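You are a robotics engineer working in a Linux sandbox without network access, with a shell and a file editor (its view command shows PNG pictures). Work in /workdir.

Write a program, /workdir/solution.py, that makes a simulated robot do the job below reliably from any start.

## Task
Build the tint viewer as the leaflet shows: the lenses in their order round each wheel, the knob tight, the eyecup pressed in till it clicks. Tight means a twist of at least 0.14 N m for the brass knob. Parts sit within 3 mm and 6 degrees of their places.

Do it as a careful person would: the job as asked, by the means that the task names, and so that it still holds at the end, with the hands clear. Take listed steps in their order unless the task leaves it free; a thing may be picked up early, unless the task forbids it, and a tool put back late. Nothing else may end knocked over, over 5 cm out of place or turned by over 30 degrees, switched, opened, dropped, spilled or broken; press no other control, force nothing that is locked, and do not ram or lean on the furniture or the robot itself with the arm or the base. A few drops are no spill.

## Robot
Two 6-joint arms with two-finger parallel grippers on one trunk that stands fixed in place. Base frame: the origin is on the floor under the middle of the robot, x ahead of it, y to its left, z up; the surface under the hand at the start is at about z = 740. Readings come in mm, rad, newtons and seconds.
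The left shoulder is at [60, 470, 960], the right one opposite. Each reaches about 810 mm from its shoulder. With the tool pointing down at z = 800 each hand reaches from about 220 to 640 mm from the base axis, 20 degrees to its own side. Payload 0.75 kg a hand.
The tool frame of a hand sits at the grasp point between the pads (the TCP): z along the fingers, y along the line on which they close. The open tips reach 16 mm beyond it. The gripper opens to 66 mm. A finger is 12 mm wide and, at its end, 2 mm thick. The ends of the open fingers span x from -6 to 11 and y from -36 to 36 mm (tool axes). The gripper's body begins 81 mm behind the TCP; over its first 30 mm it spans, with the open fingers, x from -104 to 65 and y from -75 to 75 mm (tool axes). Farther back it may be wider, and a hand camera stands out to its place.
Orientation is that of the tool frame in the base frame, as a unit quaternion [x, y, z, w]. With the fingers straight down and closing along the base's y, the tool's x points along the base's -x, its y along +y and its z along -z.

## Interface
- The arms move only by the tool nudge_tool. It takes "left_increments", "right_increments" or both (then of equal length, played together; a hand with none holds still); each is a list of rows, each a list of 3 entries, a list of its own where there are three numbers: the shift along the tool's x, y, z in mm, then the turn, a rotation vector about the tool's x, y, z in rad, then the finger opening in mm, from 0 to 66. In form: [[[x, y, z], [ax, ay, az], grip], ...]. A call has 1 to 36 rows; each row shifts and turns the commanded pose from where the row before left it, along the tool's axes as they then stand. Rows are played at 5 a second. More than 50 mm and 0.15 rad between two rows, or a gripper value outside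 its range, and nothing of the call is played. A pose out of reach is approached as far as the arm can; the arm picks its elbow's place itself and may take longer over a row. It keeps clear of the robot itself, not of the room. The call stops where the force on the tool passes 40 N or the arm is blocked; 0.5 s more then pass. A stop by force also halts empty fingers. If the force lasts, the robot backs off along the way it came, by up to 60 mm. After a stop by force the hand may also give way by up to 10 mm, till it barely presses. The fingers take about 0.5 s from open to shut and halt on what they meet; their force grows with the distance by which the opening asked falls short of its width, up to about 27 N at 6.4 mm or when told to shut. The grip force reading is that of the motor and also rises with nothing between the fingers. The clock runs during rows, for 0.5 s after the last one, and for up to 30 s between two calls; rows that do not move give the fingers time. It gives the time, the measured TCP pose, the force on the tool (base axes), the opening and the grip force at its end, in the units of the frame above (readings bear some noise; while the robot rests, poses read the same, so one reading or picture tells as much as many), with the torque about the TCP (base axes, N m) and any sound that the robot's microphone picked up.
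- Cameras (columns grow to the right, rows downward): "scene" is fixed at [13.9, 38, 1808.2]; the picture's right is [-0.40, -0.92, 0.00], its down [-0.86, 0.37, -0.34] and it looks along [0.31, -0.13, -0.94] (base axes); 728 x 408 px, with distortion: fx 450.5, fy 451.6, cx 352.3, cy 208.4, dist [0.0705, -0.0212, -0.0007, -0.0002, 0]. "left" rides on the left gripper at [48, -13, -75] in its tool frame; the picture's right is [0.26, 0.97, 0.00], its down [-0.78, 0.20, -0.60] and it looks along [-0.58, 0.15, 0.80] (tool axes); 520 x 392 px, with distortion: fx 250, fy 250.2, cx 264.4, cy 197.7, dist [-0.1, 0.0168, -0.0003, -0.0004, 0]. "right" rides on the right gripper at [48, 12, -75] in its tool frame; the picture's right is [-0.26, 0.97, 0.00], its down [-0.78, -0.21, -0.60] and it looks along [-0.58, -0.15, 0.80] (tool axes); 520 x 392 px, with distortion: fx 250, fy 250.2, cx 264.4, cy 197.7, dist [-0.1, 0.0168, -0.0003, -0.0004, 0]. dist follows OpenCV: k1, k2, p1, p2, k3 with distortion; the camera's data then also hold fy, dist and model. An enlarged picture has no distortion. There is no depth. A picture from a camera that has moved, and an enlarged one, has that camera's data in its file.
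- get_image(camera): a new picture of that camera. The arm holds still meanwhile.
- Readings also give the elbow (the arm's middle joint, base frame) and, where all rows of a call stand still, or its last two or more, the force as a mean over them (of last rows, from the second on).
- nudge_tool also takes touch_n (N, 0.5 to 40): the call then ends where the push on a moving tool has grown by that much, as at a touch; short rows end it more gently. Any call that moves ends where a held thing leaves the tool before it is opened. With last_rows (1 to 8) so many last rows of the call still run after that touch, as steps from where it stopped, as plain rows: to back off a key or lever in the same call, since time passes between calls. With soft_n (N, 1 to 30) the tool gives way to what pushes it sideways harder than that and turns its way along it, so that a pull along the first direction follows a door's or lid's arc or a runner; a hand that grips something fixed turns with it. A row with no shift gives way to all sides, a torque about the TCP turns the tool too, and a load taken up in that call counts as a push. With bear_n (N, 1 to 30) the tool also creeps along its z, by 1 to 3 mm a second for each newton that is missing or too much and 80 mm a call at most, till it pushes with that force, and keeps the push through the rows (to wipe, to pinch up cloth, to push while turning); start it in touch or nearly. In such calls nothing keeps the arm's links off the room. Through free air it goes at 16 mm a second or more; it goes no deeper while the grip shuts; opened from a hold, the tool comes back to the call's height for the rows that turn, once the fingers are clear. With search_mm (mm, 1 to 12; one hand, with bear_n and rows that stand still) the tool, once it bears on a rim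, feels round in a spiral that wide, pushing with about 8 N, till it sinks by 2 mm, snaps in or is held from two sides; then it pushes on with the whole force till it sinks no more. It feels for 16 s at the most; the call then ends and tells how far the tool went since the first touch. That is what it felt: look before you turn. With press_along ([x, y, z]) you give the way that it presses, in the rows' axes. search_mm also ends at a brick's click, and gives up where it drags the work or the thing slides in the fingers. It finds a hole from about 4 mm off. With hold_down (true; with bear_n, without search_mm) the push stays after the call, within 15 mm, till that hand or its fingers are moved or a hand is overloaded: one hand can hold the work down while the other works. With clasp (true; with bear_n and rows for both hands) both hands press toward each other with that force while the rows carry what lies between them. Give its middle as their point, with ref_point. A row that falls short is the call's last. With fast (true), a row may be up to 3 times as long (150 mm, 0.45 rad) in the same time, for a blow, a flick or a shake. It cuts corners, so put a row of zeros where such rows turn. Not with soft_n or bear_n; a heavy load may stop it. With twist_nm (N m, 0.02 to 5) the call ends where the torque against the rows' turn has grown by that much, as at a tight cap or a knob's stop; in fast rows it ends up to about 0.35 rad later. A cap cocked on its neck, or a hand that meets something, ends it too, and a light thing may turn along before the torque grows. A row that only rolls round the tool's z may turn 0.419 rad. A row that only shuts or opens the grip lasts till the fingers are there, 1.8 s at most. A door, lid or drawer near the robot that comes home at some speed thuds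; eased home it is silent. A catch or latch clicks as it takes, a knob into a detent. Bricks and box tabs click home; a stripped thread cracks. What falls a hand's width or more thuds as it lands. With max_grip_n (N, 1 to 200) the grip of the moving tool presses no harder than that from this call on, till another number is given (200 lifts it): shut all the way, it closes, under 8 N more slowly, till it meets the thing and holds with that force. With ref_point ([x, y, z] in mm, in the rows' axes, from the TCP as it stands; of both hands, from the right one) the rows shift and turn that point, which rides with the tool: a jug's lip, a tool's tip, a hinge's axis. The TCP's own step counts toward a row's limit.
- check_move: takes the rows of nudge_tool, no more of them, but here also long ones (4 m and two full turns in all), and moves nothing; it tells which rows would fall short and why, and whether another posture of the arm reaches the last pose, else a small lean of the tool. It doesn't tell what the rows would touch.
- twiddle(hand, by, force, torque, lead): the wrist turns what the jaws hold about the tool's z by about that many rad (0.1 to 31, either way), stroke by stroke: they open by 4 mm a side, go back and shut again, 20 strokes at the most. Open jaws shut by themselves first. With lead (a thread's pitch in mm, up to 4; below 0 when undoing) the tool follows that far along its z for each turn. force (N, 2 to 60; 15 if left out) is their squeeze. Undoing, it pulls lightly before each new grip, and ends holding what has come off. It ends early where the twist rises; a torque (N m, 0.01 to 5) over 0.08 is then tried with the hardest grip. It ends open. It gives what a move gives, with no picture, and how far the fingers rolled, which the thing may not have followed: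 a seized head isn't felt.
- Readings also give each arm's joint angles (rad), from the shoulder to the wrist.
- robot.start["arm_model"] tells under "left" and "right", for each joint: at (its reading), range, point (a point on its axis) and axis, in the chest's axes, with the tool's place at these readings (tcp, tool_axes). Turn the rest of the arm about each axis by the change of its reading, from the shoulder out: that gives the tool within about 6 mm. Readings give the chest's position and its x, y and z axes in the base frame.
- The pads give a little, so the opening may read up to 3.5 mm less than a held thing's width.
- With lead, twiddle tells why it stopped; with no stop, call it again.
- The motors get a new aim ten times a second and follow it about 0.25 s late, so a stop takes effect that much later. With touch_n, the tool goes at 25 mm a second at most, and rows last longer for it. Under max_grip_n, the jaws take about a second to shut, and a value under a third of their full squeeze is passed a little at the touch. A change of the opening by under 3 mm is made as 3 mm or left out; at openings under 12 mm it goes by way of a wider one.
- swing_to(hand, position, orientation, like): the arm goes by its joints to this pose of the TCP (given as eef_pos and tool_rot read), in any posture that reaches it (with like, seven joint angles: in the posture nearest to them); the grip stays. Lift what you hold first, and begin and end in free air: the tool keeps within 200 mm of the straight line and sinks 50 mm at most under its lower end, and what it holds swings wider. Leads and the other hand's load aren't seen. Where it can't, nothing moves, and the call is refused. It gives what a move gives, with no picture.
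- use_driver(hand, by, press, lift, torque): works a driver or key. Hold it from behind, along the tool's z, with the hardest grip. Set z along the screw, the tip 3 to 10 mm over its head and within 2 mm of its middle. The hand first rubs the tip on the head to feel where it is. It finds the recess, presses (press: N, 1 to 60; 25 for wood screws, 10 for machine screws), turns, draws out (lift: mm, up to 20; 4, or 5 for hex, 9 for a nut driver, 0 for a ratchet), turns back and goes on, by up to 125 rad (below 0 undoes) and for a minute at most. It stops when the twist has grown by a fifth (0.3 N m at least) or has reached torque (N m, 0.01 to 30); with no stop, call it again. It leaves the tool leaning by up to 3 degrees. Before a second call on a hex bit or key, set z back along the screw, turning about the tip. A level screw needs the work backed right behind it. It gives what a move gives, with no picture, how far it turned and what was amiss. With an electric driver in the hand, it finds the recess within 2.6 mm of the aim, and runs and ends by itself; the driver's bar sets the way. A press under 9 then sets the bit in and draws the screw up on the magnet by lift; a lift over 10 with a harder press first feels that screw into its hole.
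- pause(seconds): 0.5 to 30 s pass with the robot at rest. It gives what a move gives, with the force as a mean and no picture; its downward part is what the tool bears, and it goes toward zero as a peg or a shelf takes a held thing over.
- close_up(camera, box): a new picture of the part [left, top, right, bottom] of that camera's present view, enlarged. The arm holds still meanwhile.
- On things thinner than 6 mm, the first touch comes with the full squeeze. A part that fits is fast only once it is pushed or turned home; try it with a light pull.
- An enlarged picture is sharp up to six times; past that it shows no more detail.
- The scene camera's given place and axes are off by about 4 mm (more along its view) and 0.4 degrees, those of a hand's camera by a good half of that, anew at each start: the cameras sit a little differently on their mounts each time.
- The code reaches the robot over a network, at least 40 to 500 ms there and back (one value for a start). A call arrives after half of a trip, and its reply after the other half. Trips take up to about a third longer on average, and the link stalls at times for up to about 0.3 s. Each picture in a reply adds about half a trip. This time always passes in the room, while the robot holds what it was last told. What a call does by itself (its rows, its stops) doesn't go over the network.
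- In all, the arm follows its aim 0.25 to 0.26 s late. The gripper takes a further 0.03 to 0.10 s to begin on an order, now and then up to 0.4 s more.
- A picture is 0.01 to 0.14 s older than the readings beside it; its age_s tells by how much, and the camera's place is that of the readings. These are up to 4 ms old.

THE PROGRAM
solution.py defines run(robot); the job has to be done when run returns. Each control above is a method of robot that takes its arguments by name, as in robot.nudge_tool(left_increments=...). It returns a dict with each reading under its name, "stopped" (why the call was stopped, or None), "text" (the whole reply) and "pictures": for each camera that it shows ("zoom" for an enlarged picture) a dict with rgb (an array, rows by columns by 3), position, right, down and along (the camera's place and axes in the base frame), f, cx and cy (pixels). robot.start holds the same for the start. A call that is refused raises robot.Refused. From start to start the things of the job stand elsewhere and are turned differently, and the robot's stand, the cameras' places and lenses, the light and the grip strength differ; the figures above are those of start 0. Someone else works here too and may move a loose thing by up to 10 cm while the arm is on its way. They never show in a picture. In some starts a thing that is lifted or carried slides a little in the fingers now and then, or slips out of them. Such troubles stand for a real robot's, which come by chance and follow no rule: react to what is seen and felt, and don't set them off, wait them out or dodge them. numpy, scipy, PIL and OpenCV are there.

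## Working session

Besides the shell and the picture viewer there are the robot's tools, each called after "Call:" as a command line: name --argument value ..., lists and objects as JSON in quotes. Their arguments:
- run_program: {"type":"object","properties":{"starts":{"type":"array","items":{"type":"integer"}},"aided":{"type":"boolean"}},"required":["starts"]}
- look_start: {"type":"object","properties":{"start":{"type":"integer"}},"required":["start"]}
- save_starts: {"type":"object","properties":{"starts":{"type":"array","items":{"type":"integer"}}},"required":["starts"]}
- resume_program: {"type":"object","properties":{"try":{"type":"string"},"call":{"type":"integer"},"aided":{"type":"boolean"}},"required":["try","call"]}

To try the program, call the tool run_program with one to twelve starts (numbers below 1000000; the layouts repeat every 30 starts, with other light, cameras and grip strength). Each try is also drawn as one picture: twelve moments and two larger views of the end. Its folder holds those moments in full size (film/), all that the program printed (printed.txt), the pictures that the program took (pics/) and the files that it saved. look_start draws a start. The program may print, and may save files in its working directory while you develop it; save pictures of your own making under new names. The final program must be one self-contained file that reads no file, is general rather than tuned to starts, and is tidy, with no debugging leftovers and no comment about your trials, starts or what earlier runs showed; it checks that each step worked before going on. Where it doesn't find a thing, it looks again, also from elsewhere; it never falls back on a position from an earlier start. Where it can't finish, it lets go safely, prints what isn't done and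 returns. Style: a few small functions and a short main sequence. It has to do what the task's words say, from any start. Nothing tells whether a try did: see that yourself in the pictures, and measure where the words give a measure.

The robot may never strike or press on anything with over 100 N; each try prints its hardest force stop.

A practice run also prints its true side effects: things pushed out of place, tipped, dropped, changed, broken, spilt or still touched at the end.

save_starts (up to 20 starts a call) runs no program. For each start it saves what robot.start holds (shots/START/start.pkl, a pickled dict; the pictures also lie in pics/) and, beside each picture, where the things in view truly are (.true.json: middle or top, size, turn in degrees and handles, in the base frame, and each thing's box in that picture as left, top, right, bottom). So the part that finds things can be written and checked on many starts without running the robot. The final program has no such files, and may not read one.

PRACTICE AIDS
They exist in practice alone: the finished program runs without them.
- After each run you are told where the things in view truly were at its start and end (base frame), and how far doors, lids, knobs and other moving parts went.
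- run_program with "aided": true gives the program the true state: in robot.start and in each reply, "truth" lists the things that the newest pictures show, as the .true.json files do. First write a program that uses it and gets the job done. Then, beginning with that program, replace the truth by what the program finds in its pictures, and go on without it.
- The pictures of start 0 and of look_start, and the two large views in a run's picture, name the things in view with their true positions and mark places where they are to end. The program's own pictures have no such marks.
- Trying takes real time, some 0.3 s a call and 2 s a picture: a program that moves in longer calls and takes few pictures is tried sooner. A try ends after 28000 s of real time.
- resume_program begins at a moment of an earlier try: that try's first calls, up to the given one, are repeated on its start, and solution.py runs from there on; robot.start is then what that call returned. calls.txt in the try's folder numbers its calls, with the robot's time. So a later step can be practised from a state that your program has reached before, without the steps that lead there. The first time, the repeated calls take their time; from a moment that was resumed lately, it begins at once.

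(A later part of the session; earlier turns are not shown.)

```bash
cd /workdir && ls && wc -l src/*.py && cat src/a_geo.py src/b_shapes.py src/c_view.py
```

```text
dev
pics
runs
shots
solution.py
src
start0
v
   64 src/a_geo.py
  164 src/b_shapes.py
  172 src/c_view.py
  229 src/d_arm.py
  124 src/e_calib.py
  318 src/f_bench.py
  154 src/g_plan.py
  299 src/h_handle.py
  116 src/i_main.py
 1640 total
"""Builds the tint viewer with two soft arms, guided by the hand cameras. Lengths in mm, angles in rad."""
import functools
import itertools

import cv2
import numpy as np
from scipy.optimize import least_squares, linear_sum_assignment
from scipy.spatial import ConvexHull
from scipy.spatial.transform import Rotation

inv, norm = np.linalg.inv, np.linalg.norm


# ---------------------------------------------------------------- frames

def frame(shift=(0, 0, 0), turn=(0, 0, 0)):
    """A 4 x 4 pose from a shift and a rotation vector."""
    T = np.eye(4)
    T[:3, :3] = cv2.Rodrigues(np.array(turn, float))[0]
    T[:3, 3] = shift
    return T


def upright(x, y, z, yaw=0.0):
    return frame((x, y, z), (0, 0, yaw))


def moved(T, points):
    return np.asarray(points, float) @ T[:3, :3].T + T[:3, 3]


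def stepped(T, step):
    """T shifted, and turned about its own origin, by six numbers in the outer axes."""
    out = frame(T[:3, 3] + step[:3], step[3:])
    out[:3, :3] = out[:3, :3] @ T[:3, :3]
    return out


def difference(A, B):
    """The step that takes pose B to pose A."""
    turn = Rotation.from_matrix(A[..., :3, :3] @ B[..., :3, :3].swapaxes(-1, -2)).as_rotvec()
    return np.concatenate([A[..., :3, 3] - B[..., :3, 3], turn], -1)


def heading(T):
    return np.arctan2(T[1, 0], T[0, 0])


def tilt(T):
    return np.arccos(np.clip(T[2, 2], -1, 1))


def wrapped(angle, period=2 * np.pi):
    return (angle + period / 2) % period - period / 2


def spins(angles):
    """Rotation vectors about the upright."""
    return [(0, 0, angle) for angle in angles]


def polar(radius, angle):
    return np.array([radius * np.cos(angle), radius * np.sin(angle)])


# ---------------------------------------------------------------- shapes

def arc(x, y, z, r, start=0.0, end=2 * np.pi):
    """Points and tangents along a level arc."""
    n = int(np.clip(r * 2.5, 20, 120) * (end - start) / (2 * np.pi)) + 1
    a = start + (np.arange(n) + 0.5) * (end - start) / n
    return np.c_[x + r * np.cos(a), y + r * np.sin(a), z + 0 * a, -np.sin(a), np.cos(a), 0 * a]


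def line(a, b, spacing=4.0):
    a, b = np.array(a, float), np.array(b, float)
    n = max(3, int(norm(b - a) / spacing))
    share = (np.arange(n)[:, None] + 0.5) / n
    return np.c_[a + (b - a) * share, np.tile((b - a) / norm(b - a), (n, 1))]


def outline(x0, x1, half, z, corner=0.0):
    """The edges of a level rectangle with rounded corners, anticlockwise."""
    centres = [(x1 - corner, half - corner), (x0 + corner, half - corner),
               (x0 + corner, corner - half), (x1 - corner, corner - half)]
    parts = []
    for k, centre in enumerate(centres):
        out = polar(corner, k * np.pi / 2)
        parts.append(line((*(centres[k - 1] + out), z), (*(centre + out), z)))
        parts += [arc(*centre, z, corner, k * np.pi / 2, (k + 1) * np.pi / 2)] if corner else []
    return np.vstack(parts)


def hole(x, y, z, r):
    """Points and tangents along a level circle, clockwise."""
    return arc(x, y, z, r) * (1, 1, 1, -1, -1, -1)


def placed(T, edges):
    return np.c_[moved(T, edges[:, :3]), edges[:, 3:] @ T[:3, :3].T]


ROUND = 24                             # a round part counts as looking the same so often in a full turn


class Shape:
    """A part as edges and upright drums (x, y, r, z0, z1, holes). Brows show only from behind, soles from below."""

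    def __init__(self, edges, drums=(), brows=(), soles=(), width=0.0, hold=0.0, repeat=ROUND, face=(0, 0)):
        self.fixed, self.brows, self.soles = (np.vstack([np.zeros((0, 6)), *e]) for e in (edges, brows, soles))
        self.drums = drums
        self.width, self.hold = width, hold       # where it is gripped: how wide it is there, and how high that is
        self.repeat = repeat                      # how often it looks the same in a full turn
        self.face = arc(0, 0, *face)[:, :3]       # a ring (height, radius) on its top that shows its colour
        self.middle = np.array([0, 0, face[0] / 2])
        mantles = [arc(x, y, z, r)[::2] for x, y, r, z0, z1, _ in drums for z in np.linspace(z0, z1, 2 + int(z1 - z0) // 8)]
        self.skin = np.vstack([self.fixed, self.soles, *mantles])[:, :3]
        self.radius = norm(self.skin[:, :2], axis=1).max()

    def yaws(self):
        """The turns about the upright, as rotation vectors, after which it looks different."""
        return spins(np.arange(0, 2 * np.pi / self.repeat, 0.13) if self.repeat < ROUND else [0])

    def tumbles(self):
        """The turns from upright, as rotation vectors, in which it may lie after a fall."""
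        step, rings = (0.2, 3) if self.repeat < ROUND else (np.pi / 8, 9 if len(self.soles) else 5)
        slants = Rotation.from_rotvec([(*polar(slant, side), 0) for slant in step * np.arange(rings)
                                       for side in np.arange(0, 2 * np.pi, step / (np.sin(slant) + 0.01))])
        return np.vstack([(slants * Rotation.from_rotvec(yaw)).as_rotvec() for yaw in self.yaws()])

    def edges(self, eye):
        parts = [self.fixed, self.brows[np.cross(eye - self.brows[:, :3], self.brows[:, 3:])[:, 2] < 0]]
        parts += [self.soles] if eye[2] < 0 else []
        for x, y, r, z0, z1, _ in self.drums:
            away = eye[:2] - (x, y)
            if norm(away) > 1.3 * r and z1 - z0 > 6:
                for s in (-1, 1):
                    p = (x, y) + polar(r, np.arctan2(away[1], away[0]) + s * np.arccos(r / norm(away)))
                    parts.append(line((*p, z0 + 1), (*p, z1 - 1), 2.5))
        return np.vstack(parts)

    def hides(self, points, eye, margin=-0.35):
        """Which of the points, in the part's frame, lie behind it as seen from the eye."""
        hidden = np.zeros(len(points), bool)
        ray = eye - points
        rise = np.where(abs(ray[:, 2]) < 1e-6, 1e-6, ray[:, 2])
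        for x, y, r, z0, z1, holes in self.drums:
            span = np.sort([(z0 - margin - points[:, 2]) / rise, (z1 + margin - points[:, 2]) / rise], 0).clip(0, 1)
            a, b = (points[:, :2] + ray[:, :2] * s[:, None] for s in span)
            share = (((x, y) - a) * (b - a)).sum(1) / (((b - a) ** 2).sum(1) + 1e-9)
            hit = (span[1] > span[0]) & (norm(a + (b - a) * share.clip(0, 1)[:, None] - (x, y), axis=1) < r + margin)
            for hx, hy, hr in holes:
                hit &= np.maximum(norm(a - (hx, hy), axis=1), norm(b - (hx, hy), axis=1)) > hr - margin
            hidden |= hit
        return hidden


def joined(things):
    """One shape out of several upright (shape, pose) pairs."""
    drums = [(*moved(T, (x, y, 0))[:2], r, z0 + T[2, 3], z1 + T[2, 3],
              [(*moved(T, (hx, hy, 0))[:2], hr) for hx, hy, hr in holes])
             for shape, T in things for x, y, r, z0, z1, holes in shape.drums]
    edges, brows = zip(*[(placed(T, shape.fixed), placed(T, shape.brows)) for shape, T in things])
    return Shape(edges, drums, brows, repeat=things[0][0].repeat)


SEATS = [polar(54, k * np.pi / 3) for k in range(6)]
POST = 97.0
TRAY = Shape([outline(-165, 165, 138, 12, 5), outline(-160, 160, 133, 12)])
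BASE = Shape([outline(-75, 115, 75, 0), outline(36.5, 72.3, 17.8, 0), arc(0, 0, 0, 5), arc(POST, 0, 0, 8),
              arc(0, 0, 80, 3.1), arc(POST, 0, 60.3, 8), arc(POST, 0, 73, 3)],
             [(0, 0, 5, 0, 68, []), (0, 0, 3.7, 68, 80, []), (POST, 0, 8, 0, 60.4, []), (POST, 0, 4, 60.4, 73, [])],
             width=10, hold=12, repeat=1)
WHEEL = Shape([arc(0, 0, 0.4, 80)] + [arc(*c, 0.4, 17.3) for c in SEATS],
              [(0, 0, 80, 0, 5, [(*c, 17.2) for c in SEATS]), (0, 0, 15, 5, 18, [])],
              [arc(0, 0, 4.6, 80), arc(0, 0, 17.3, 14.8)] + [hole(*c, 4.3, 17.2) for c in SEATS],
              width=30, hold=8, repeat=6, face=(5, 28))
LENS = Shape([arc(0, 0, 13.5, 19.9), arc(0, 0, 14, 15.4), arc(0, 0, 12.1, 14.1), arc(0, 0, 5.9, 19.9)],
             [(0, 0, 20, 5.5, 14, [(0, 0, 15.3)]), (0, 0, 16.6, 0.8, 5.5, [])],
             soles=[arc(0, 0, 0, 16), arc(0, 0, 0, 14)], width=40, hold=7, face=(14, 17.6))
SPACER = Shape([arc(0, 0, 7.75, 12.85), arc(0, 0, 7.05, 5.3), arc(0, 0, 0.3, 13)],
               [(0, 0, 13, 0, 8, [(0, 0, 6)])], width=26, hold=2, face=(8, 9.5))
KNOB = Shape([arc(0, 0, z, r) for z, r in ((18, 13.35), (16.5, 14.85), (4.1, 14.4), (0, 8.5))],
             [(0, 0, 14.9, 4, 16.6, []), (0, 0, 8.8, 0, 4, [])],
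             soles=[arc(0, 0, 0, 4.85)], width=30, hold=5, face=(18, 9))
EYECUP = Shape([arc(0, 0, z, r) for z, r in ((27.6, 20.4), (28, 17.9), (24, 13.9), (6.4, 20.45), (3, 13.9))],
               [(0, 0, 20.45, 6.4, 24, [(0, 0, 13.9)]), (0, 0, 20.45, 24, 27.6, [(0, 0, 18)]),
                (0, 0, 17, 3, 6.4, [(0, 0, 13.9)])],
               soles=[arc(0, 0, 0, 16.5), arc(0, 0, 0, 13.9)], width=41, hold=10, face=(28, 19))
BRIDGE_HOLES = [(-54, 0, 5.45), (0, 0, 17.3), (POST - 54, 0, 4.55)]
BRIDGE = Shape([outline(-68.7, 56.7, 22.2, 0.15, 14), arc(0, 0, 0.6, 17.3)],
               [(x, y, 14, 0, 6, BRIDGE_HOLES) for x in np.linspace(-55.5, 42.7, 9) for y in (-8.8, 8.8)],
               [outline(-69.3, 56.85, 22.95, 5.5, 14)] + [hole(x, y, 5.9, r) for x, y, r in BRIDGE_HOLES],
               width=46, hold=0, repeat=1, face=(6, 20))

TIP = np.array([3.2, 0.0, 16.0])       # the middle of the fingers' ends in the tool frame


def finger_edges(gap):
    ends = [((8.1, 0, 16), (-1.7, 0, 16)), ((-2.4, 0.2, 14), (-14.5, 3.46, -20)), ((8.5, 2.85, 14), (12.4, 11.04, -5))]
    return Shape([line(*((np.array(pair) + (0, gap / 2, 0)) * (1, s, 1)), 1.2) for pair in ends for s in (-1, 1)])


def finger_bodies(gap):
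    """The corners of convex bodies that enclose the fingers."""
    blade = [(9, -0.7, 17), (-2.5, -0.7, 17), (9, 3, 17), (19, 24, -30), (19, 3, -30), (-30, 5, -55), (-30, 30, -55)]
    root = [(x, y, z) for x, z in ((14, -31), (24, -35), (30, -43), (31, -55), (-30, -55), (20, -64)) for y in (3, 60)]
    return [(np.array(body) + (0, gap / 2, 0)) * (1, s, 1) for body in (blade, root) for s in (-1, 1)]


def box(xs, ys, zs):
    return np.array(list(itertools.product(xs, ys, zs)), float)


def gripper_bodies(gap):
    return finger_bodies(gap) + [box((-104, 65), (-75, 75), (-81, -200)), box((34, 62), (-27, 27), (-66, -81))]


@functools.lru_cache
def gripper_faces(gap):
    return [ConvexHull(body).equations for body in gripper_bodies(gap)]


def clearance(tool, gap, points):
    """About how far the gripper stays from the nearest of the points."""
    local = moved(inv(tool), points)
    local = local[(local[:, 2] < 26) & (abs(local[:, 0]) < 115) & (abs(local[:, 1]) < 100)]
    return min((local @ faces[:, :3].T + faces[:, 3]).max(1).min(initial=9) for faces in gripper_faces(gap))


# ---------------------------------------------------------------- pictures

FREE = np.array([30, 30, 30, 0.3, 0.3, 0.3])        # how far a fit may stray from its guess: shifts, then turns
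LEVEL = np.array([30, 30, 1.5, 0.006, 0.006, 0.3])
UPRIGHT = np.array([30, 30, 5, 0.006, 0.006, 0.3])
STEADY = np.array([30, 30, 30, 1e-4, 1e-4, 0.3])
PINNED = np.array([0.5, 0.5, 3, 0.006, 0.006, 0.3])
UNTURNED, WAVERING = spins([0]), spins([-0.06, 0, 0.06])
NARROW, WIDE = (6, 4, 3, 2, 2), (12, 9, 6, 4, 3, 2, 2)        # how many pixels a fit reaches for edges, round by round


def camera_pose(picture):
    T = frame(picture["position"])
    T[:3, :3] = Rotation.from_matrix(np.c_[picture["right"], picture["down"], picture["along"]]).as_matrix()
    return T


def sample(image, pixels):
    """The image at sub-pixel places; zero outside it."""
    flat = pixels.reshape(-1, 2).astype(np.float32)
    padded = np.vstack([flat, np.zeros((512 - len(flat) % 512, 2), np.float32)]).reshape(-1, 512, 2)
    values = cv2.remap(image, padded, None, cv2.INTER_LINEAR).reshape(len(padded) * 512, -1)
    return values[:len(flat)].reshape(*pixels.shape[:-1], values.shape[1])


def balance(normals):
    """Weights that make all directions of edges count alike, so that one straight line cannot pass for a part."""
    weights = (normals @ inv(normals.T @ normals / len(normals) + 0.03 * np.eye(2)) * normals).sum(1) + 1e-9
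    return weights / weights.mean()


class View:
    """An undistorted picture, the true pose of its camera, and a mask of what the fingers leave clear."""

    def __init__(self, picture, pose, blockers=()):
        self.picture, self.rgb, self.pose, self.eye = picture, picture["rgb"], pose, pose[:3, 3]
        self.focus, self.centre = picture["f"], np.array([picture["cx"], picture["cy"]])
        self.image = cv2.GaussianBlur(16 * np.sqrt(self.rgb.astype(np.float32) + 4), (0, 0), 0.7)
        self.clear = np.pad(np.ones(np.subtract(self.rgb.shape[:2], 6), np.float32), 3)
        for corners in blockers:
            cv2.fillConvexPoly(self.clear, cv2.convexHull(self.pixels(corners).clip(-9999, 9999).astype(np.int32)), 0)

    def pixels(self, points):
        local = (points - self.eye) @ self.pose[:3, :3]
        return local[..., :2] / np.maximum(local[..., 2:], 1) * self.focus + self.centre

    def scale(self, point):
        """Pixels per mm at a point."""
        return self.focus / max((point - self.eye) @ self.pose[:3, 2], 50)

    def shows(self, points):
        return sample(self.clear, self.pixels(points))[..., 0] > 0.9

    def edges(self, shape, T, others=()):
        """Points and tangents of the edges that neither the part itself nor other (shape, pose) pairs hide."""
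        eye = moved(inv(T), self.eye)
        edges = shape.edges(eye)
        points, tangents = np.hsplit(placed(T, edges[~shape.hides(edges[:, :3], eye)]), 2)
        keep = np.ones(len(points), bool)
        for other, pose in others:
            keep &= ~other.hides(moved(inv(pose), points), moved(inv(pose), self.eye), 1.0)
        return points[keep], tangents[keep]

    def ignore(self, things):
        """Masks the edges of these (shape, pose) pairs, so that a search finds only new things."""
        for shape, T in things:
            points, _ = self.edges(shape, T, [other for other in things if other[1] is not T])
            for u, v in self.pixels(points).clip(-99, 9999).round().astype(int).tolist():
                cv2.circle(self.clear, (u, v), 3, 0, -1)

    def confine(self, near, far, height):
        """Masks all that lies, at this height, outside a range of the base's x."""
        flat = (np.dstack(np.indices(self.clear.shape)[::-1]) - self.centre) / self.focus
        rays = flat @ self.pose[:3, :2].T + self.pose[:3, 2]
        x = self.eye[0] + rays[..., 0] * (height - self.eye[2]) / np.minimum(rays[..., 2], -1e-6)
        self.clear *= (near < x) & (x < far)

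    def colour(self, shape, T):
        """The logarithm of the red, green and blue on a part's top."""
        points = moved(T, shape.face)
        shown = self.pixels(points[self.shows(points)])
        return np.log(np.median(sample(self.rgb, shown), 0) + 8.0) if len(shown) else np.zeros(3)

    def normals(self, points, tangents):
        pixels = self.pixels(points)
        along = self.pixels(points + 0.1 * tangents) - pixels
        return pixels, along[..., ::-1] * (-1, 1) / (norm(along, axis=-1, keepdims=True) + 1e-9)

    def offsets(self, pixels, normals, reach):
        """How far along its normal each pixel is from a strong edge nearby, and whether there is one."""
        steps = np.arange(-reach - 1, reach + 1.01, 0.5)
        across = pixels[:, None] + normals[:, None] * steps[:, None]
        profile = sum(sample(self.image, across + s * normals[:, None, ::-1] * (-1, 1)) for s in (-1.5, 0, 1.5)) / 3
        slope = norm(profile[:, 2:] - profile[:, :-2], axis=2)
        before, here, after, steps = slope[:, :-2], slope[:, 1:-1], slope[:, 2:], steps[2:-2]
        merit = np.sqrt(here) * np.exp(-0.5 * (steps / reach) ** 2) * ((here >= before) & (here >= after))
        best = (np.arange(len(pixels)), merit.argmax(1))
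        a, b, c = before[best], here[best], after[best]
        fine = np.clip(0.5 * (a - c) / np.minimum(a - 2 * b + c, -1e-6), -1, 1)
        return steps[best[1]] + 0.5 * fine, (merit[best] > 0) & (b > 2.0)

    def fit(self, shape, guess, slack=LEVEL, others=(), reach=NARROW):
        """The pose that lays the part's edges on the picture's, and the share of its visible edges that agree."""
        T, agreed, enough = guess, 0.0, min(0.4 * len(self.edges(shape, guess)[0]), 120)
        for r in reach:
            points, tangents = self.edges(shape, T, others)
            shown = self.shows(points)
            if shown.sum() < 20:
                return guess, 0.0
            points, tangents = points[shown], tangents[shown]
            pixels, normals = self.normals(points, tangents)
            offsets, found = self.offsets(pixels, normals, r)
            rates = np.array([((self.pixels(moved(stepped(T, 1e-4 * s) @ inv(T), points)) - pixels) * normals).sum(1)
                              for s in np.eye(6)]).T / 1e-4
            prior, step = np.diag(1.5 / slack ** 2), np.zeros(6)
            for k in range(6):
                weight = found / (1 + ((offsets - rates @ step) / max(0.4, r / (2 + k))) ** 2)
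                step = np.linalg.solve(rates.T @ (rates * weight[:, None]) + prior,
                                       rates.T @ (weight * offsets) + prior @ difference(guess, T))
            T = stepped(T, step)
            close = abs(offsets - rates @ step) < max(0.5, 0.15 * self.scale(T[:3, 3]))
            agreed = balance(normals) @ (found & close) / max(len(points), enough)
        spin = difference(inv(guess) @ T, np.eye(4))[5] if shape.repeat == ROUND else 0
        return T @ upright(0, 0, 0, -spin), agreed

    def directions(self, blur):
        """Per pixel the doubled angle of the edge there, as a vector whose length saturates with contrast."""
        smooth = cv2.GaussianBlur(self.image, (0, 0), 0.6 * blur)
        gx, gy = (cv2.Sobel(smooth, -1, *order) * blur / 8 for order in ((1, 0), (0, 1)))
        xx, yy, xy = ((a * b).sum(2) for a, b in ((gx, gx), (gy, gy), (gx, gy)))
        return np.dstack([xx - yy, 2 * xy]) * (self.clear / (xx + yy + 25))[..., None]

    def search(self, shape, guess, radius, turns=UNTURNED, others=(), spacing=None):
        """Likely (score, pose) pairs, best first, of a part that is turned from the guess and shifted level."""
        spacing = spacing or max(radius / 25, 1.5 / self.scale(guess[:3, 3]))
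        field = self.directions(max(1.0, 0.7 * spacing * self.scale(guess[:3, 3])))
        steps = np.arange(-np.ceil(radius / spacing), np.ceil(radius / spacing) + 1) * spacing
        shifts, peaks = np.stack(np.meshgrid(steps, steps, 0.0), -1).reshape(len(steps), -1, 3), []
        for turn in turns:
            T = stepped(guess @ frame(shape.middle), np.r_[0, 0, 0, turn]) @ frame(-shape.middle)
            points, tangents = self.edges(shape, T, others)
            if len(points):
                every = slice(None, None, len(points) // 90 + 1)
                pixels, n = self.normals(points[every] + shifts[:, :, None], tangents[every])
                seen = sample(field, pixels)
                match = seen[..., 0] * (n[..., 0] ** 2 - n[..., 1] ** 2) + seen[..., 1] * 2 * n.prod(-1)
                score = match @ balance(n[len(n) // 2, len(n) // 2]) / match.shape[-1]
                top = (score >= cv2.dilate(score, np.ones((5, 5)))) & (score > max(0.05, 0.4 * score.max()))
                peaks += [(s, frame(shift) @ T) for s, shift in zip(score[top], shifts[top])]
        return sorted(peaks, key=lambda peak: -peak[0])

    def locate(self, shape, guess, radius, turns=UNTURNED, slack=LEVEL, others=()):
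        """The best fit among the likeliest poses, and its quality."""
        likeliest = self.search(shape, guess, radius, turns, others)[:min(3 + len(turns) // 6, 16)]
        fits = [self.fit(shape, T, slack, others, reach) for _, T in likeliest for reach in (NARROW, WIDE)]
        return max(fits, key=lambda fit: fit[1], default=(guess, 0.0))

    def measure(self, shape, guess, radius, turns=UNTURNED, others=()):
        """Locates a part in all six ways, but keeps the guess's tilt unless the picture clearly shows another."""
        T, quality = self.locate(shape, guess, radius, turns, FREE, others)
        slant = np.cross(T[:3, 2], guess[:3, 2])
        if norm(T[:3, 2] - guess[:3, 2]) * shape.radius < 1:
            T, quality = self.fit(shape, stepped(T, np.r_[0, 0, 0, slant]), STEADY, others, reach=(3, 2, 2))
        return T, quality

    def spot(self, shape, guess, radius, others=()):
        """Locates a big part that may lie far off, turned any way, in a picture whose camera is roughly known."""
        guesses = self.search(shape, guess, radius, shape.yaws(), others, spacing=5)[:5]
        fits = [self.fit(shape, T, FREE, others, WIDE) for _, T in guesses]
        return max(fits, key=lambda fit: fit[1], default=(guess, 0.0))
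```

```bash
cd /workdir && cat src/d_arm.py src/e_calib.py
```

```text
# ---------------------------------------------------------------- arms

JOINTS = [0, 1, 3, 4, 5, 6]            # the readings hold a seventh joint that never moves
DOWN = frame(turn=(0, np.pi, 0))
WRIST = np.array([0.0, 0.0, -200.0])   # in the tool frame
STRAIGHT = 606.0                       # from the shoulder to the wrist when the arm is stretched out
STIFFNESS = np.array([45, 250, 170, 10, 90, 6])        # of the joints, in N m per rad
# Expected size of an arm's errors: joint zeros, sag under weight, the shoulder's mount, the gripper's mount.
ERRORS = np.r_[0.03, 0.015, 0.02, 0.08, 0.03, 0.08, 1e-6, 0.01, 0.015, 0.05, 0.04, 1e-6,
               4, 4, 4, 0.007, 0.007, 0.007, 0.5, 0.5, 2, 0.004, 0.004, 0.004]


class Mishap(Exception):
    """Something went wrong, and may be tried again."""


class Unfinished(Exception):
    """The job cannot go on."""


def hand_pose(tip, facing, lean=0.0):
    """The tool with its fingers' ends at a point, its camera looking along `facing`, leaning that way too."""
    return upright(*tip, facing) @ frame(turn=(0, -lean, 0)) @ DOWN @ frame(-TIP)


class Arm:
    """One arm: its calibrated kinematics, moves that make up for friction, its gripper and its camera."""

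    def __init__(self, robot, side):
        self.robot, self.side = robot, side
        model = robot.start["arm_model"][side]
        chest = np.array(robot.start["chest position"])
        self.rest, self.limits = np.array(model["at"])[JOINTS], np.array(model["range"])[JOINTS]
        self.points, axes = np.array(model["point"])[JOINTS] + chest, np.array(model["axis"])[JOINTS]
        self.axes, self.shoulder = axes / norm(axes, axis=1, keepdims=True), self.points[1]
        self.twists = np.zeros((6, 4, 4))
        self.twists[:, :3, :3] = np.cross(np.eye(3), self.axes[:, None])
        self.twists[:, :3, 3] = np.cross(self.points, self.axes)
        self.home = frame(model["tcp"] + chest)
        self.home[:3, :3] = Rotation.from_matrix(np.transpose(model["tool_axes"])).as_matrix()
        picture = robot.start["pictures"][side]
        self.optics = dict(picture, rgb=None, size=picture["rgb"].shape[1::-1])
        self.camera = self.given_camera = inv(self.home) @ camera_pose(picture)
        self.mirror = np.sign(self.axes[5] @ self.home[:3, 2])        # the two arms count their rolls opposite ways
        self.errors, self.opening, self.clicked = np.zeros(len(ERRORS)), 66.0, False
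        self.read(robot.start)
        self.sync()

    def read(self, reply):
        self.q = np.array(reply[self.side + "_joint angles"])[JOINTS]
        self.gap, self.force = reply[self.side + "_finger_gap"], np.array(reply[self.side + "_ft_force"])
        self.twist = reply[self.side + "_torque"][2]
        self.clicked |= any(sound in str(reply.get("heard")) for sound in ("click", "snap"))
        tool = frame(reply[self.side + "_eef_pos"], Rotation.from_quat(reply[self.side + "_tool_rot"]).as_rotvec())
        self.refine(tool, 0.0008)
        if reply["stopped"]:
            self.lose_track()

    def lose_track(self):
        self.aim, self.bias, self.synced = self.q.copy(), np.zeros(6), False

    def sync(self):
        """Rows are steps from a command that cannot be read; this sets it to a known one. Only in free air."""
        self.bias, self.synced = np.zeros(6), True
        self.aim = self.q + self.lag(self.q, 0)
        T = self.nominal(self.aim)
        self.read(self.robot.swing_to(hand=self.side, position=T[:3, 3].tolist(), like=np.insert(self.aim, 2, 0).tolist(),
                                      orientation=Rotation.from_matrix(T[:3, :3]).as_quat().tolist()))

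    def refine(self, tool, rough):
        """Sharpens the joint readings by the finer reading of the tool's pose, whose turn is good to `rough`."""
        weight = 1 / np.array([0.06, 0.06, 0.06, rough, rough, rough])
        rates = np.vstack([self.rates(self.nominal, self.q) * weight[:, None], np.eye(6) / 0.0007])
        self.q = self.q + np.linalg.lstsq(rates, np.r_[difference(tool, self.nominal(self.q)) * weight, np.zeros(6)], None)[0]

    @staticmethod
    def rates(pose_of, q):
        """How the tool shifts and turns with each joint."""
        poses = pose_of(q + 1e-5 * np.eye(7, 6, -1))
        return difference(poses[1:], poses[0]).T / 1e-5

    def links(self, q):
        angle = (q - self.rest)[..., None, None]
        turns = np.eye(4) + np.sin(angle) * self.twists + (1 - np.cos(angle)) * (self.twists @ self.twists)
        return np.stack(list(itertools.accumulate(np.moveaxis(turns, -3, 0), np.matmul)), -3)

    def nominal(self, q):
        """The tool's pose as the robot reckons it."""
        return self.links(q)[..., 5, :, :] @ self.home

    def pose(self, q=None, errors=None):
        """The tool's true pose."""
        q, e = self.q if q is None else q, self.errors if errors is None else errors
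        links = self.links(q)
        weight = (links[..., 5, :, :] @ self.home @ (0, 0, -130, 1))[..., None, :3]
        axes, points = ((links[..., :3, :3] @ v[..., None])[..., 0] for v in (self.axes, self.points))
        lever = np.cross(axes, weight - points - links[..., :3, 3])[..., 2] / 500
        mount = frame(self.shoulder + e[12:15], e[15:18]) @ frame(-self.shoulder)
        return mount @ self.nominal(q + e[:6] + e[6:12] * lever) @ frame(e[18:21], e[21:])

    def bearing(self, point):
        return np.arctan2(*(point[:2] - self.shoulder[:2])[::-1])

    def stretch(self, T):
        """How far the wrist is from the shoulder, for a pose or an array of poses."""
        return norm(T[..., :3, :3] @ WRIST + T[..., :3, 3] - self.shoulder, axis=-1)

    def posture(self, T):
        """Roughly the joint readings for a pose, or for an array of poses."""
        x, y, z = np.moveaxis(T[..., :3, :3] @ WRIST + T[..., :3, 3] - self.shoulder, -1, 0)
        bend, q = np.arccos(np.minimum(self.stretch(T) / STRAIGHT, 1)), np.zeros((*x.shape, 6))
        q[..., 0] = np.sign(self.axes[0, 2]) * np.arctan2(y, x)
        q[..., 1], q[..., 2] = 1.39 - np.arctan2(z, np.hypot(x, y)) - bend, 0.195 + 2 * bend
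        R = self.nominal(q)[..., :3, :3].swapaxes(-1, -2) @ T[..., :3, :3]
        q[..., 3] = self.mirror * np.arctan2(R[..., 1, 2], R[..., 0, 2])
        q[..., 4] = np.arccos(R[..., 2, 2].clip(-1, 1))
        q[..., 5] = self.mirror * np.arctan2(R[..., 2, 1], -R[..., 2, 0])
        return q - self.errors[:6]

    def joints(self, T):
        """The readings at which the tool truly has this pose; None if it is out of reach or the wrist would lock."""
        q = self.posture(T)
        for _ in range(25):
            q[2] = max(q[2], 0.25)
            step = np.linalg.solve(self.rates(self.pose, q), difference(T, self.pose(q)))
            q = q + step * min(1, 0.4 / (abs(step).max() + 1e-12))
            if abs(step).max() < 1e-5:
                return q if q[4] > 0.15 and np.all((q > self.limits[:, 0] + 0.04) & (q < self.limits[:, 1] - 0.04)) else None
        return None

    def need(self, T):
        q = self.joints(T)
        if q is None:
            raise Mishap(f"the {self.side} arm cannot reach {T[:3, 3].round()}")
        return q

    def rows(self, aim, pace):
        """Rows that take the command to these joint angles, at about so many mm a row, and end gently."""
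        path = self.nominal(np.linspace(self.aim, aim, 9))
        steps = difference(path[1:], path[:-1])
        n = max(2, int(np.ceil(8 * np.maximum(norm(steps[:, :3], axis=1), 300 * norm(steps[:, 3:], axis=1)).max() / pace)))
        path = self.nominal(self.aim + np.r_[np.arange(n), n - 0.3, n][:, None] / n * (aim - self.aim))
        self.aim = aim
        return [[s[:3].tolist(), s[3:].tolist(), self.opening] for s in difference(inv(path[:-1]) @ path[1:], np.eye(4))]

    def still(self, count=1):
        return [[[0, 0, 0], [0, 0, 0], self.opening]] * count

    def play(self, rows, **options):
        for k in range(0, len(rows), 36):
            reply = self.robot.nudge_tool(**{self.side + "_increments": rows[k:k + 36]}, **options)
            self.read(reply)
            if reply["stopped"] and not ("twist_nm" in options and "torque" in reply["stopped"]):
                raise Mishap(f"the {self.side} arm stopped: {reply['stopped']}")
        return reply

    def lag(self, q, way):
        """How far the aim must lead each joint: its friction when it moves this way, and its sag."""
        out = norm(moved(self.nominal(q), WRIST)[:2] - self.shoulder[:2])
        friction, sag = np.array([[2, 2 + 0.026 * out, 5.5, 1.2, 1.8, 1.2], [0, 0.048 * out - 2.6, 8, 0, 1, 0]]) * 1e-3
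        return friction * way - sag + self.bias

    def go(self, *poses, pace=40, learn=0.25):
        """One call through these poses. What the joints then lack goes into the next aims, by the share `learn`."""
        rows, q = [], self.q
        for goal in [self.need(T) for T in poses]:
            rows += self.rows(goal + self.lag(goal, np.clip((goal - q) / 0.003, -1, 1)), pace)
            q = goal
        self.play(rows)
        if norm(difference(poses[-1], self.pose())[:3]) > 60:
            self.lose_track()
            raise Mishap(f"the {self.side} arm fell short")
        self.bias += learn * np.clip(q - self.q, -0.05 * learn, 0.05 * learn)

    def settle(self, T, tries=3, within=1.3, learn=0.25):
        """Aims at a pose again until the fingers are close to it."""
        for _ in range(tries):
            if norm(difference(T, self.pose()) * (1, 1, 0.5, 20, 20, 20)) > within:
                self.go(T, pace=10, learn=learn)

    def glide(self, T, stride=18.0, learn=0.25):
        """A straight move in short calls, each of which corrects the one before."""
        start = self.pose()
        way = difference(T, start)
        n = int(np.ceil(max(norm(way[:3]), 100 * norm(way[3:])) / stride))
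        for k in range(1, n + 1):
            self.go(stepped(start, way * k / n), pace=10, learn=learn)

    def push(self, q, force):
        """Leans on what the fingers touch at these joint angles, straight down, with about so many N."""
        levers = self.rates(lambda q: self.pose(q) @ frame(TIP), q)[2] / 1000
        self.play(self.rows(q + self.lag(q, np.clip(-levers / 0.1, -1, 1)) - force * levers / STIFFNESS, 5))

    def rolled(self):
        """How far the hand is turned clockwise, as it sees it, on the last joint."""
        return self.aim[5] * self.mirror

    def roll(self, goal, step=0.4, **options):
        """Turns the last joint alone; tells whether the twist stopped it."""
        angle = goal - self.rolled()
        n = int(abs(angle) / step) + 1
        self.aim = self.aim + (0, 0, 0, 0, 0, angle * self.mirror)
        return self.play([[[0, 0, 0], [0, 0, angle / n], self.opening]] * n, **options)["stopped"]

    def grip(self, opening, force=200):
        self.opening = float(opening)
        self.play(self.still(3), max_grip_n=force)

    def look(self, point=None, radius=None):
        """A picture of all that the hand camera sees, or of so many mm around a point."""
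        tool, box = self.pose(), np.array([0, 0, *self.optics["size"]], float)
        if point is not None:
            local = moved(inv(tool @ self.camera), point)
            flat, f = local[:2] / local[2], self.optics["f"]
            middle = flat * f * (1 + self.optics["dist"][0] * min(flat @ flat, 1)) + (self.optics["cx"], self.optics["cy"])
            half = np.minimum(max(radius * f / local[2], 33) * np.array([4 / 3, 1]), box[2:] / 2)
            middle = middle.clip(half, box[2:] - half)
            box = np.r_[middle - half, middle + half]
        picture = self.robot.close_up(camera=self.side, box=box.round(1).tolist())["pictures"]["zoom"]
        self.refine(camera_pose(picture) @ inv(self.given_camera), 0.0001)
        tool = self.pose()
        return View(picture, tool @ self.camera, [moved(tool, body) for body in finger_bodies(self.gap)])

    def vantage(self, point, distance, facing, lean=0.0):
        """The tool's pose from which the point shows between the fingers' ends, so far from the camera."""
        T, eye = hand_pose(point, facing, lean), self.camera[:3, 3]
        return T @ frame((eye - TIP) * (distance / norm(eye - TIP) - 1))


# ---------------------------------------------------------------- calibration

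TABLE, FLOOR, PLATE = 740.0, 745.0, 755.0       # heights of the table, the trays' floors and the base's top

AROUND = np.array([(0, 0), (-110, 0), (0, 110), (0, -110), (100, 0)])


class Calibration:
    """Fits both arms' errors to sightings of marks: parts that lie level at a known height."""

    def __init__(self, arms):
        self.arms, self.marks, self.sightings = arms, [], []
        self.finger_fit = dict.fromkeys(arms, 0.5)

    def add(self, arm, view, T, height, mark=None):
        """Takes in a sighting and gives its mark: a new one if there was none, or if the part must have been moved."""
        seen = (arm, arm.q, inv(view.pose) @ T)
        if mark is not None:
            self.sightings.append((*seen, mark))
            if self.adjust()[-1] < 15:
                return mark
            self.sightings.pop()
        self.marks.append(upright(*T[:2, 3], height, heading(T)))
        self.sightings.append((*seen, len(self.marks) - 1))
        self.adjust()
        return len(self.marks) - 1

    def fingers(self, arm, view):
        """Places the camera relative to the fingers, by the best sighting of them so far."""
        if self.finger_fit[arm] > 0.93:
            return
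        slack = np.array([4, 4, 4, 0.002, 0.002, 0.004])
        whole = View(view.picture, view.pose)
        T, quality = whole.locate(finger_edges(arm.gap), view.pose @ inv(arm.given_camera), 7, slack=slack)
        if quality > self.finger_fit[arm]:
            arm.camera, self.finger_fit[arm] = inv(T) @ view.pose, quality

    def adjust(self):
        """Fits errors and marks anew; gives by how many standard errors each sighting then misses."""
        n = len(ERRORS)
        arms, q, seen, mark = map(np.array, zip(*self.sightings))

        def marks(x):
            return np.array([stepped(T, np.r_[s[:2], 0, 0, 0, s[2] / 100])
                             for T, s in zip(self.marks, x[2 * n:].reshape(-1, 3))])

        def misses(x):
            cameras = np.zeros((len(q), 4, 4))
            for arm, errors in zip(self.arms, x[:2 * n].reshape(2, n) * ERRORS):
                cameras[arms == arm] = arm.pose(q[arms == arm], errors) @ arm.camera
            return difference(cameras @ seen, marks(x)[mark]) / (0.5, 0.5, 0.5, 0.002, 0.002, 0.002)

        x = np.concatenate([arm.errors / ERRORS for arm in self.arms] + [np.zeros(3 * len(self.marks))])
        trust = np.ones((len(q), 1))
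        for tolerance in (8, 4, 4):
            x = least_squares(lambda x: np.r_[(misses(x) * trust).ravel(), x[:2 * n], x[2 * n:] / 100], x, max_nfev=6).x
            miss = norm(misses(x), axis=1)
            trust = 1 / np.hypot(1, miss[:, None] / tolerance)
        for arm, errors in zip(self.arms, x[:2 * n].reshape(2, n) * ERRORS):
            arm.errors = errors
        self.marks = list(marks(x))
        return miss


def reachable(arm, make_pose, lean=0.0):
    """The pose that make_pose gives for the least lean, from this one on, at which the arm is not stretched out."""
    for lean in np.arange(lean, 0.75, 0.05):
        if arm.stretch(make_pose(lean)) < 580:
            break
    return make_pose(lean)


def find_mark(arm, calibration, shape, height, spots):
    """Looks at one spot after the other until the part shows; the arm may not be calibrated yet."""
    for spot in spots:
        point = np.array([*spot, height])
        arm.go(reachable(arm, lambda lean: arm.vantage(point, 380, arm.bearing(point), lean), -0.1))
        view = arm.look()
        calibration.fingers(arm, view)
        T, quality = view.spot(shape, frame(point), 150)
        if quality > 0.45:
            return calibration.add(arm, view, T, height)
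    raise Unfinished("a wheel or the base is nowhere to be seen")


def circle_mark(arm, calibration, shape, mark, views):
    """Sights a mark from several (distance, turn, lean), and follows it if someone moves it."""
    for distance, turn, lean in views:
        known = calibration.marks[mark]
        point = moved(known, (20 if shape is BASE else 0, 0, 0))
        T = reachable(arm, lambda lean: arm.vantage(point, distance, arm.bearing(point) + turn, lean), lean)
        if arm.joints(T) is not None:
            arm.go(T)
            view = arm.look()
            calibration.fingers(arm, view)
            T, quality = view.locate(shape, known, 30, WAVERING, FREE)
            if quality > 0.45:
                mark = calibration.add(arm, view, T, known[2, 3], mark)
            else:
                mark = find_mark(arm, calibration, shape, known[2, 3], point[:2] + AROUND)
    return mark


def calibrate(arms):
    """Calibrates both arms on the wheels and the base; gives the poses of the base and of the wheels."""
    calibration, base, wheels = Calibration(arms), None, []
    for arm in arms:
        arm.go(parking(arm))
    for arm in arms:
        y = 310 * np.sign(arm.shoulder[1])
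        wheel = find_mark(arm, calibration, WHEEL, FLOOR, (520, y) + AROUND)
        views = [(290, 1.3, 0), (230, 0.4, 0.35), (230, -0.4, -0.2), (290, -1.3, 0)]
        wheels.append(circle_mark(arm, calibration, WHEEL, wheel, views))
        if base is None:
            base = find_mark(arm, calibration, BASE, PLATE, calibration.marks[wheel][:2, 3] - (60, y) + AROUND)
        base = circle_mark(arm, calibration, BASE, base, [(300, 0.5, 0), (260, -0.5, 0.3)])
        arm.go(parking(arm))
    return calibration, calibration.marks[base], [calibration.marks[k] for k in wheels]


def parking(arm):
    return hand_pose((290, 0.85 * arm.shoulder[1], 960), 0)
```

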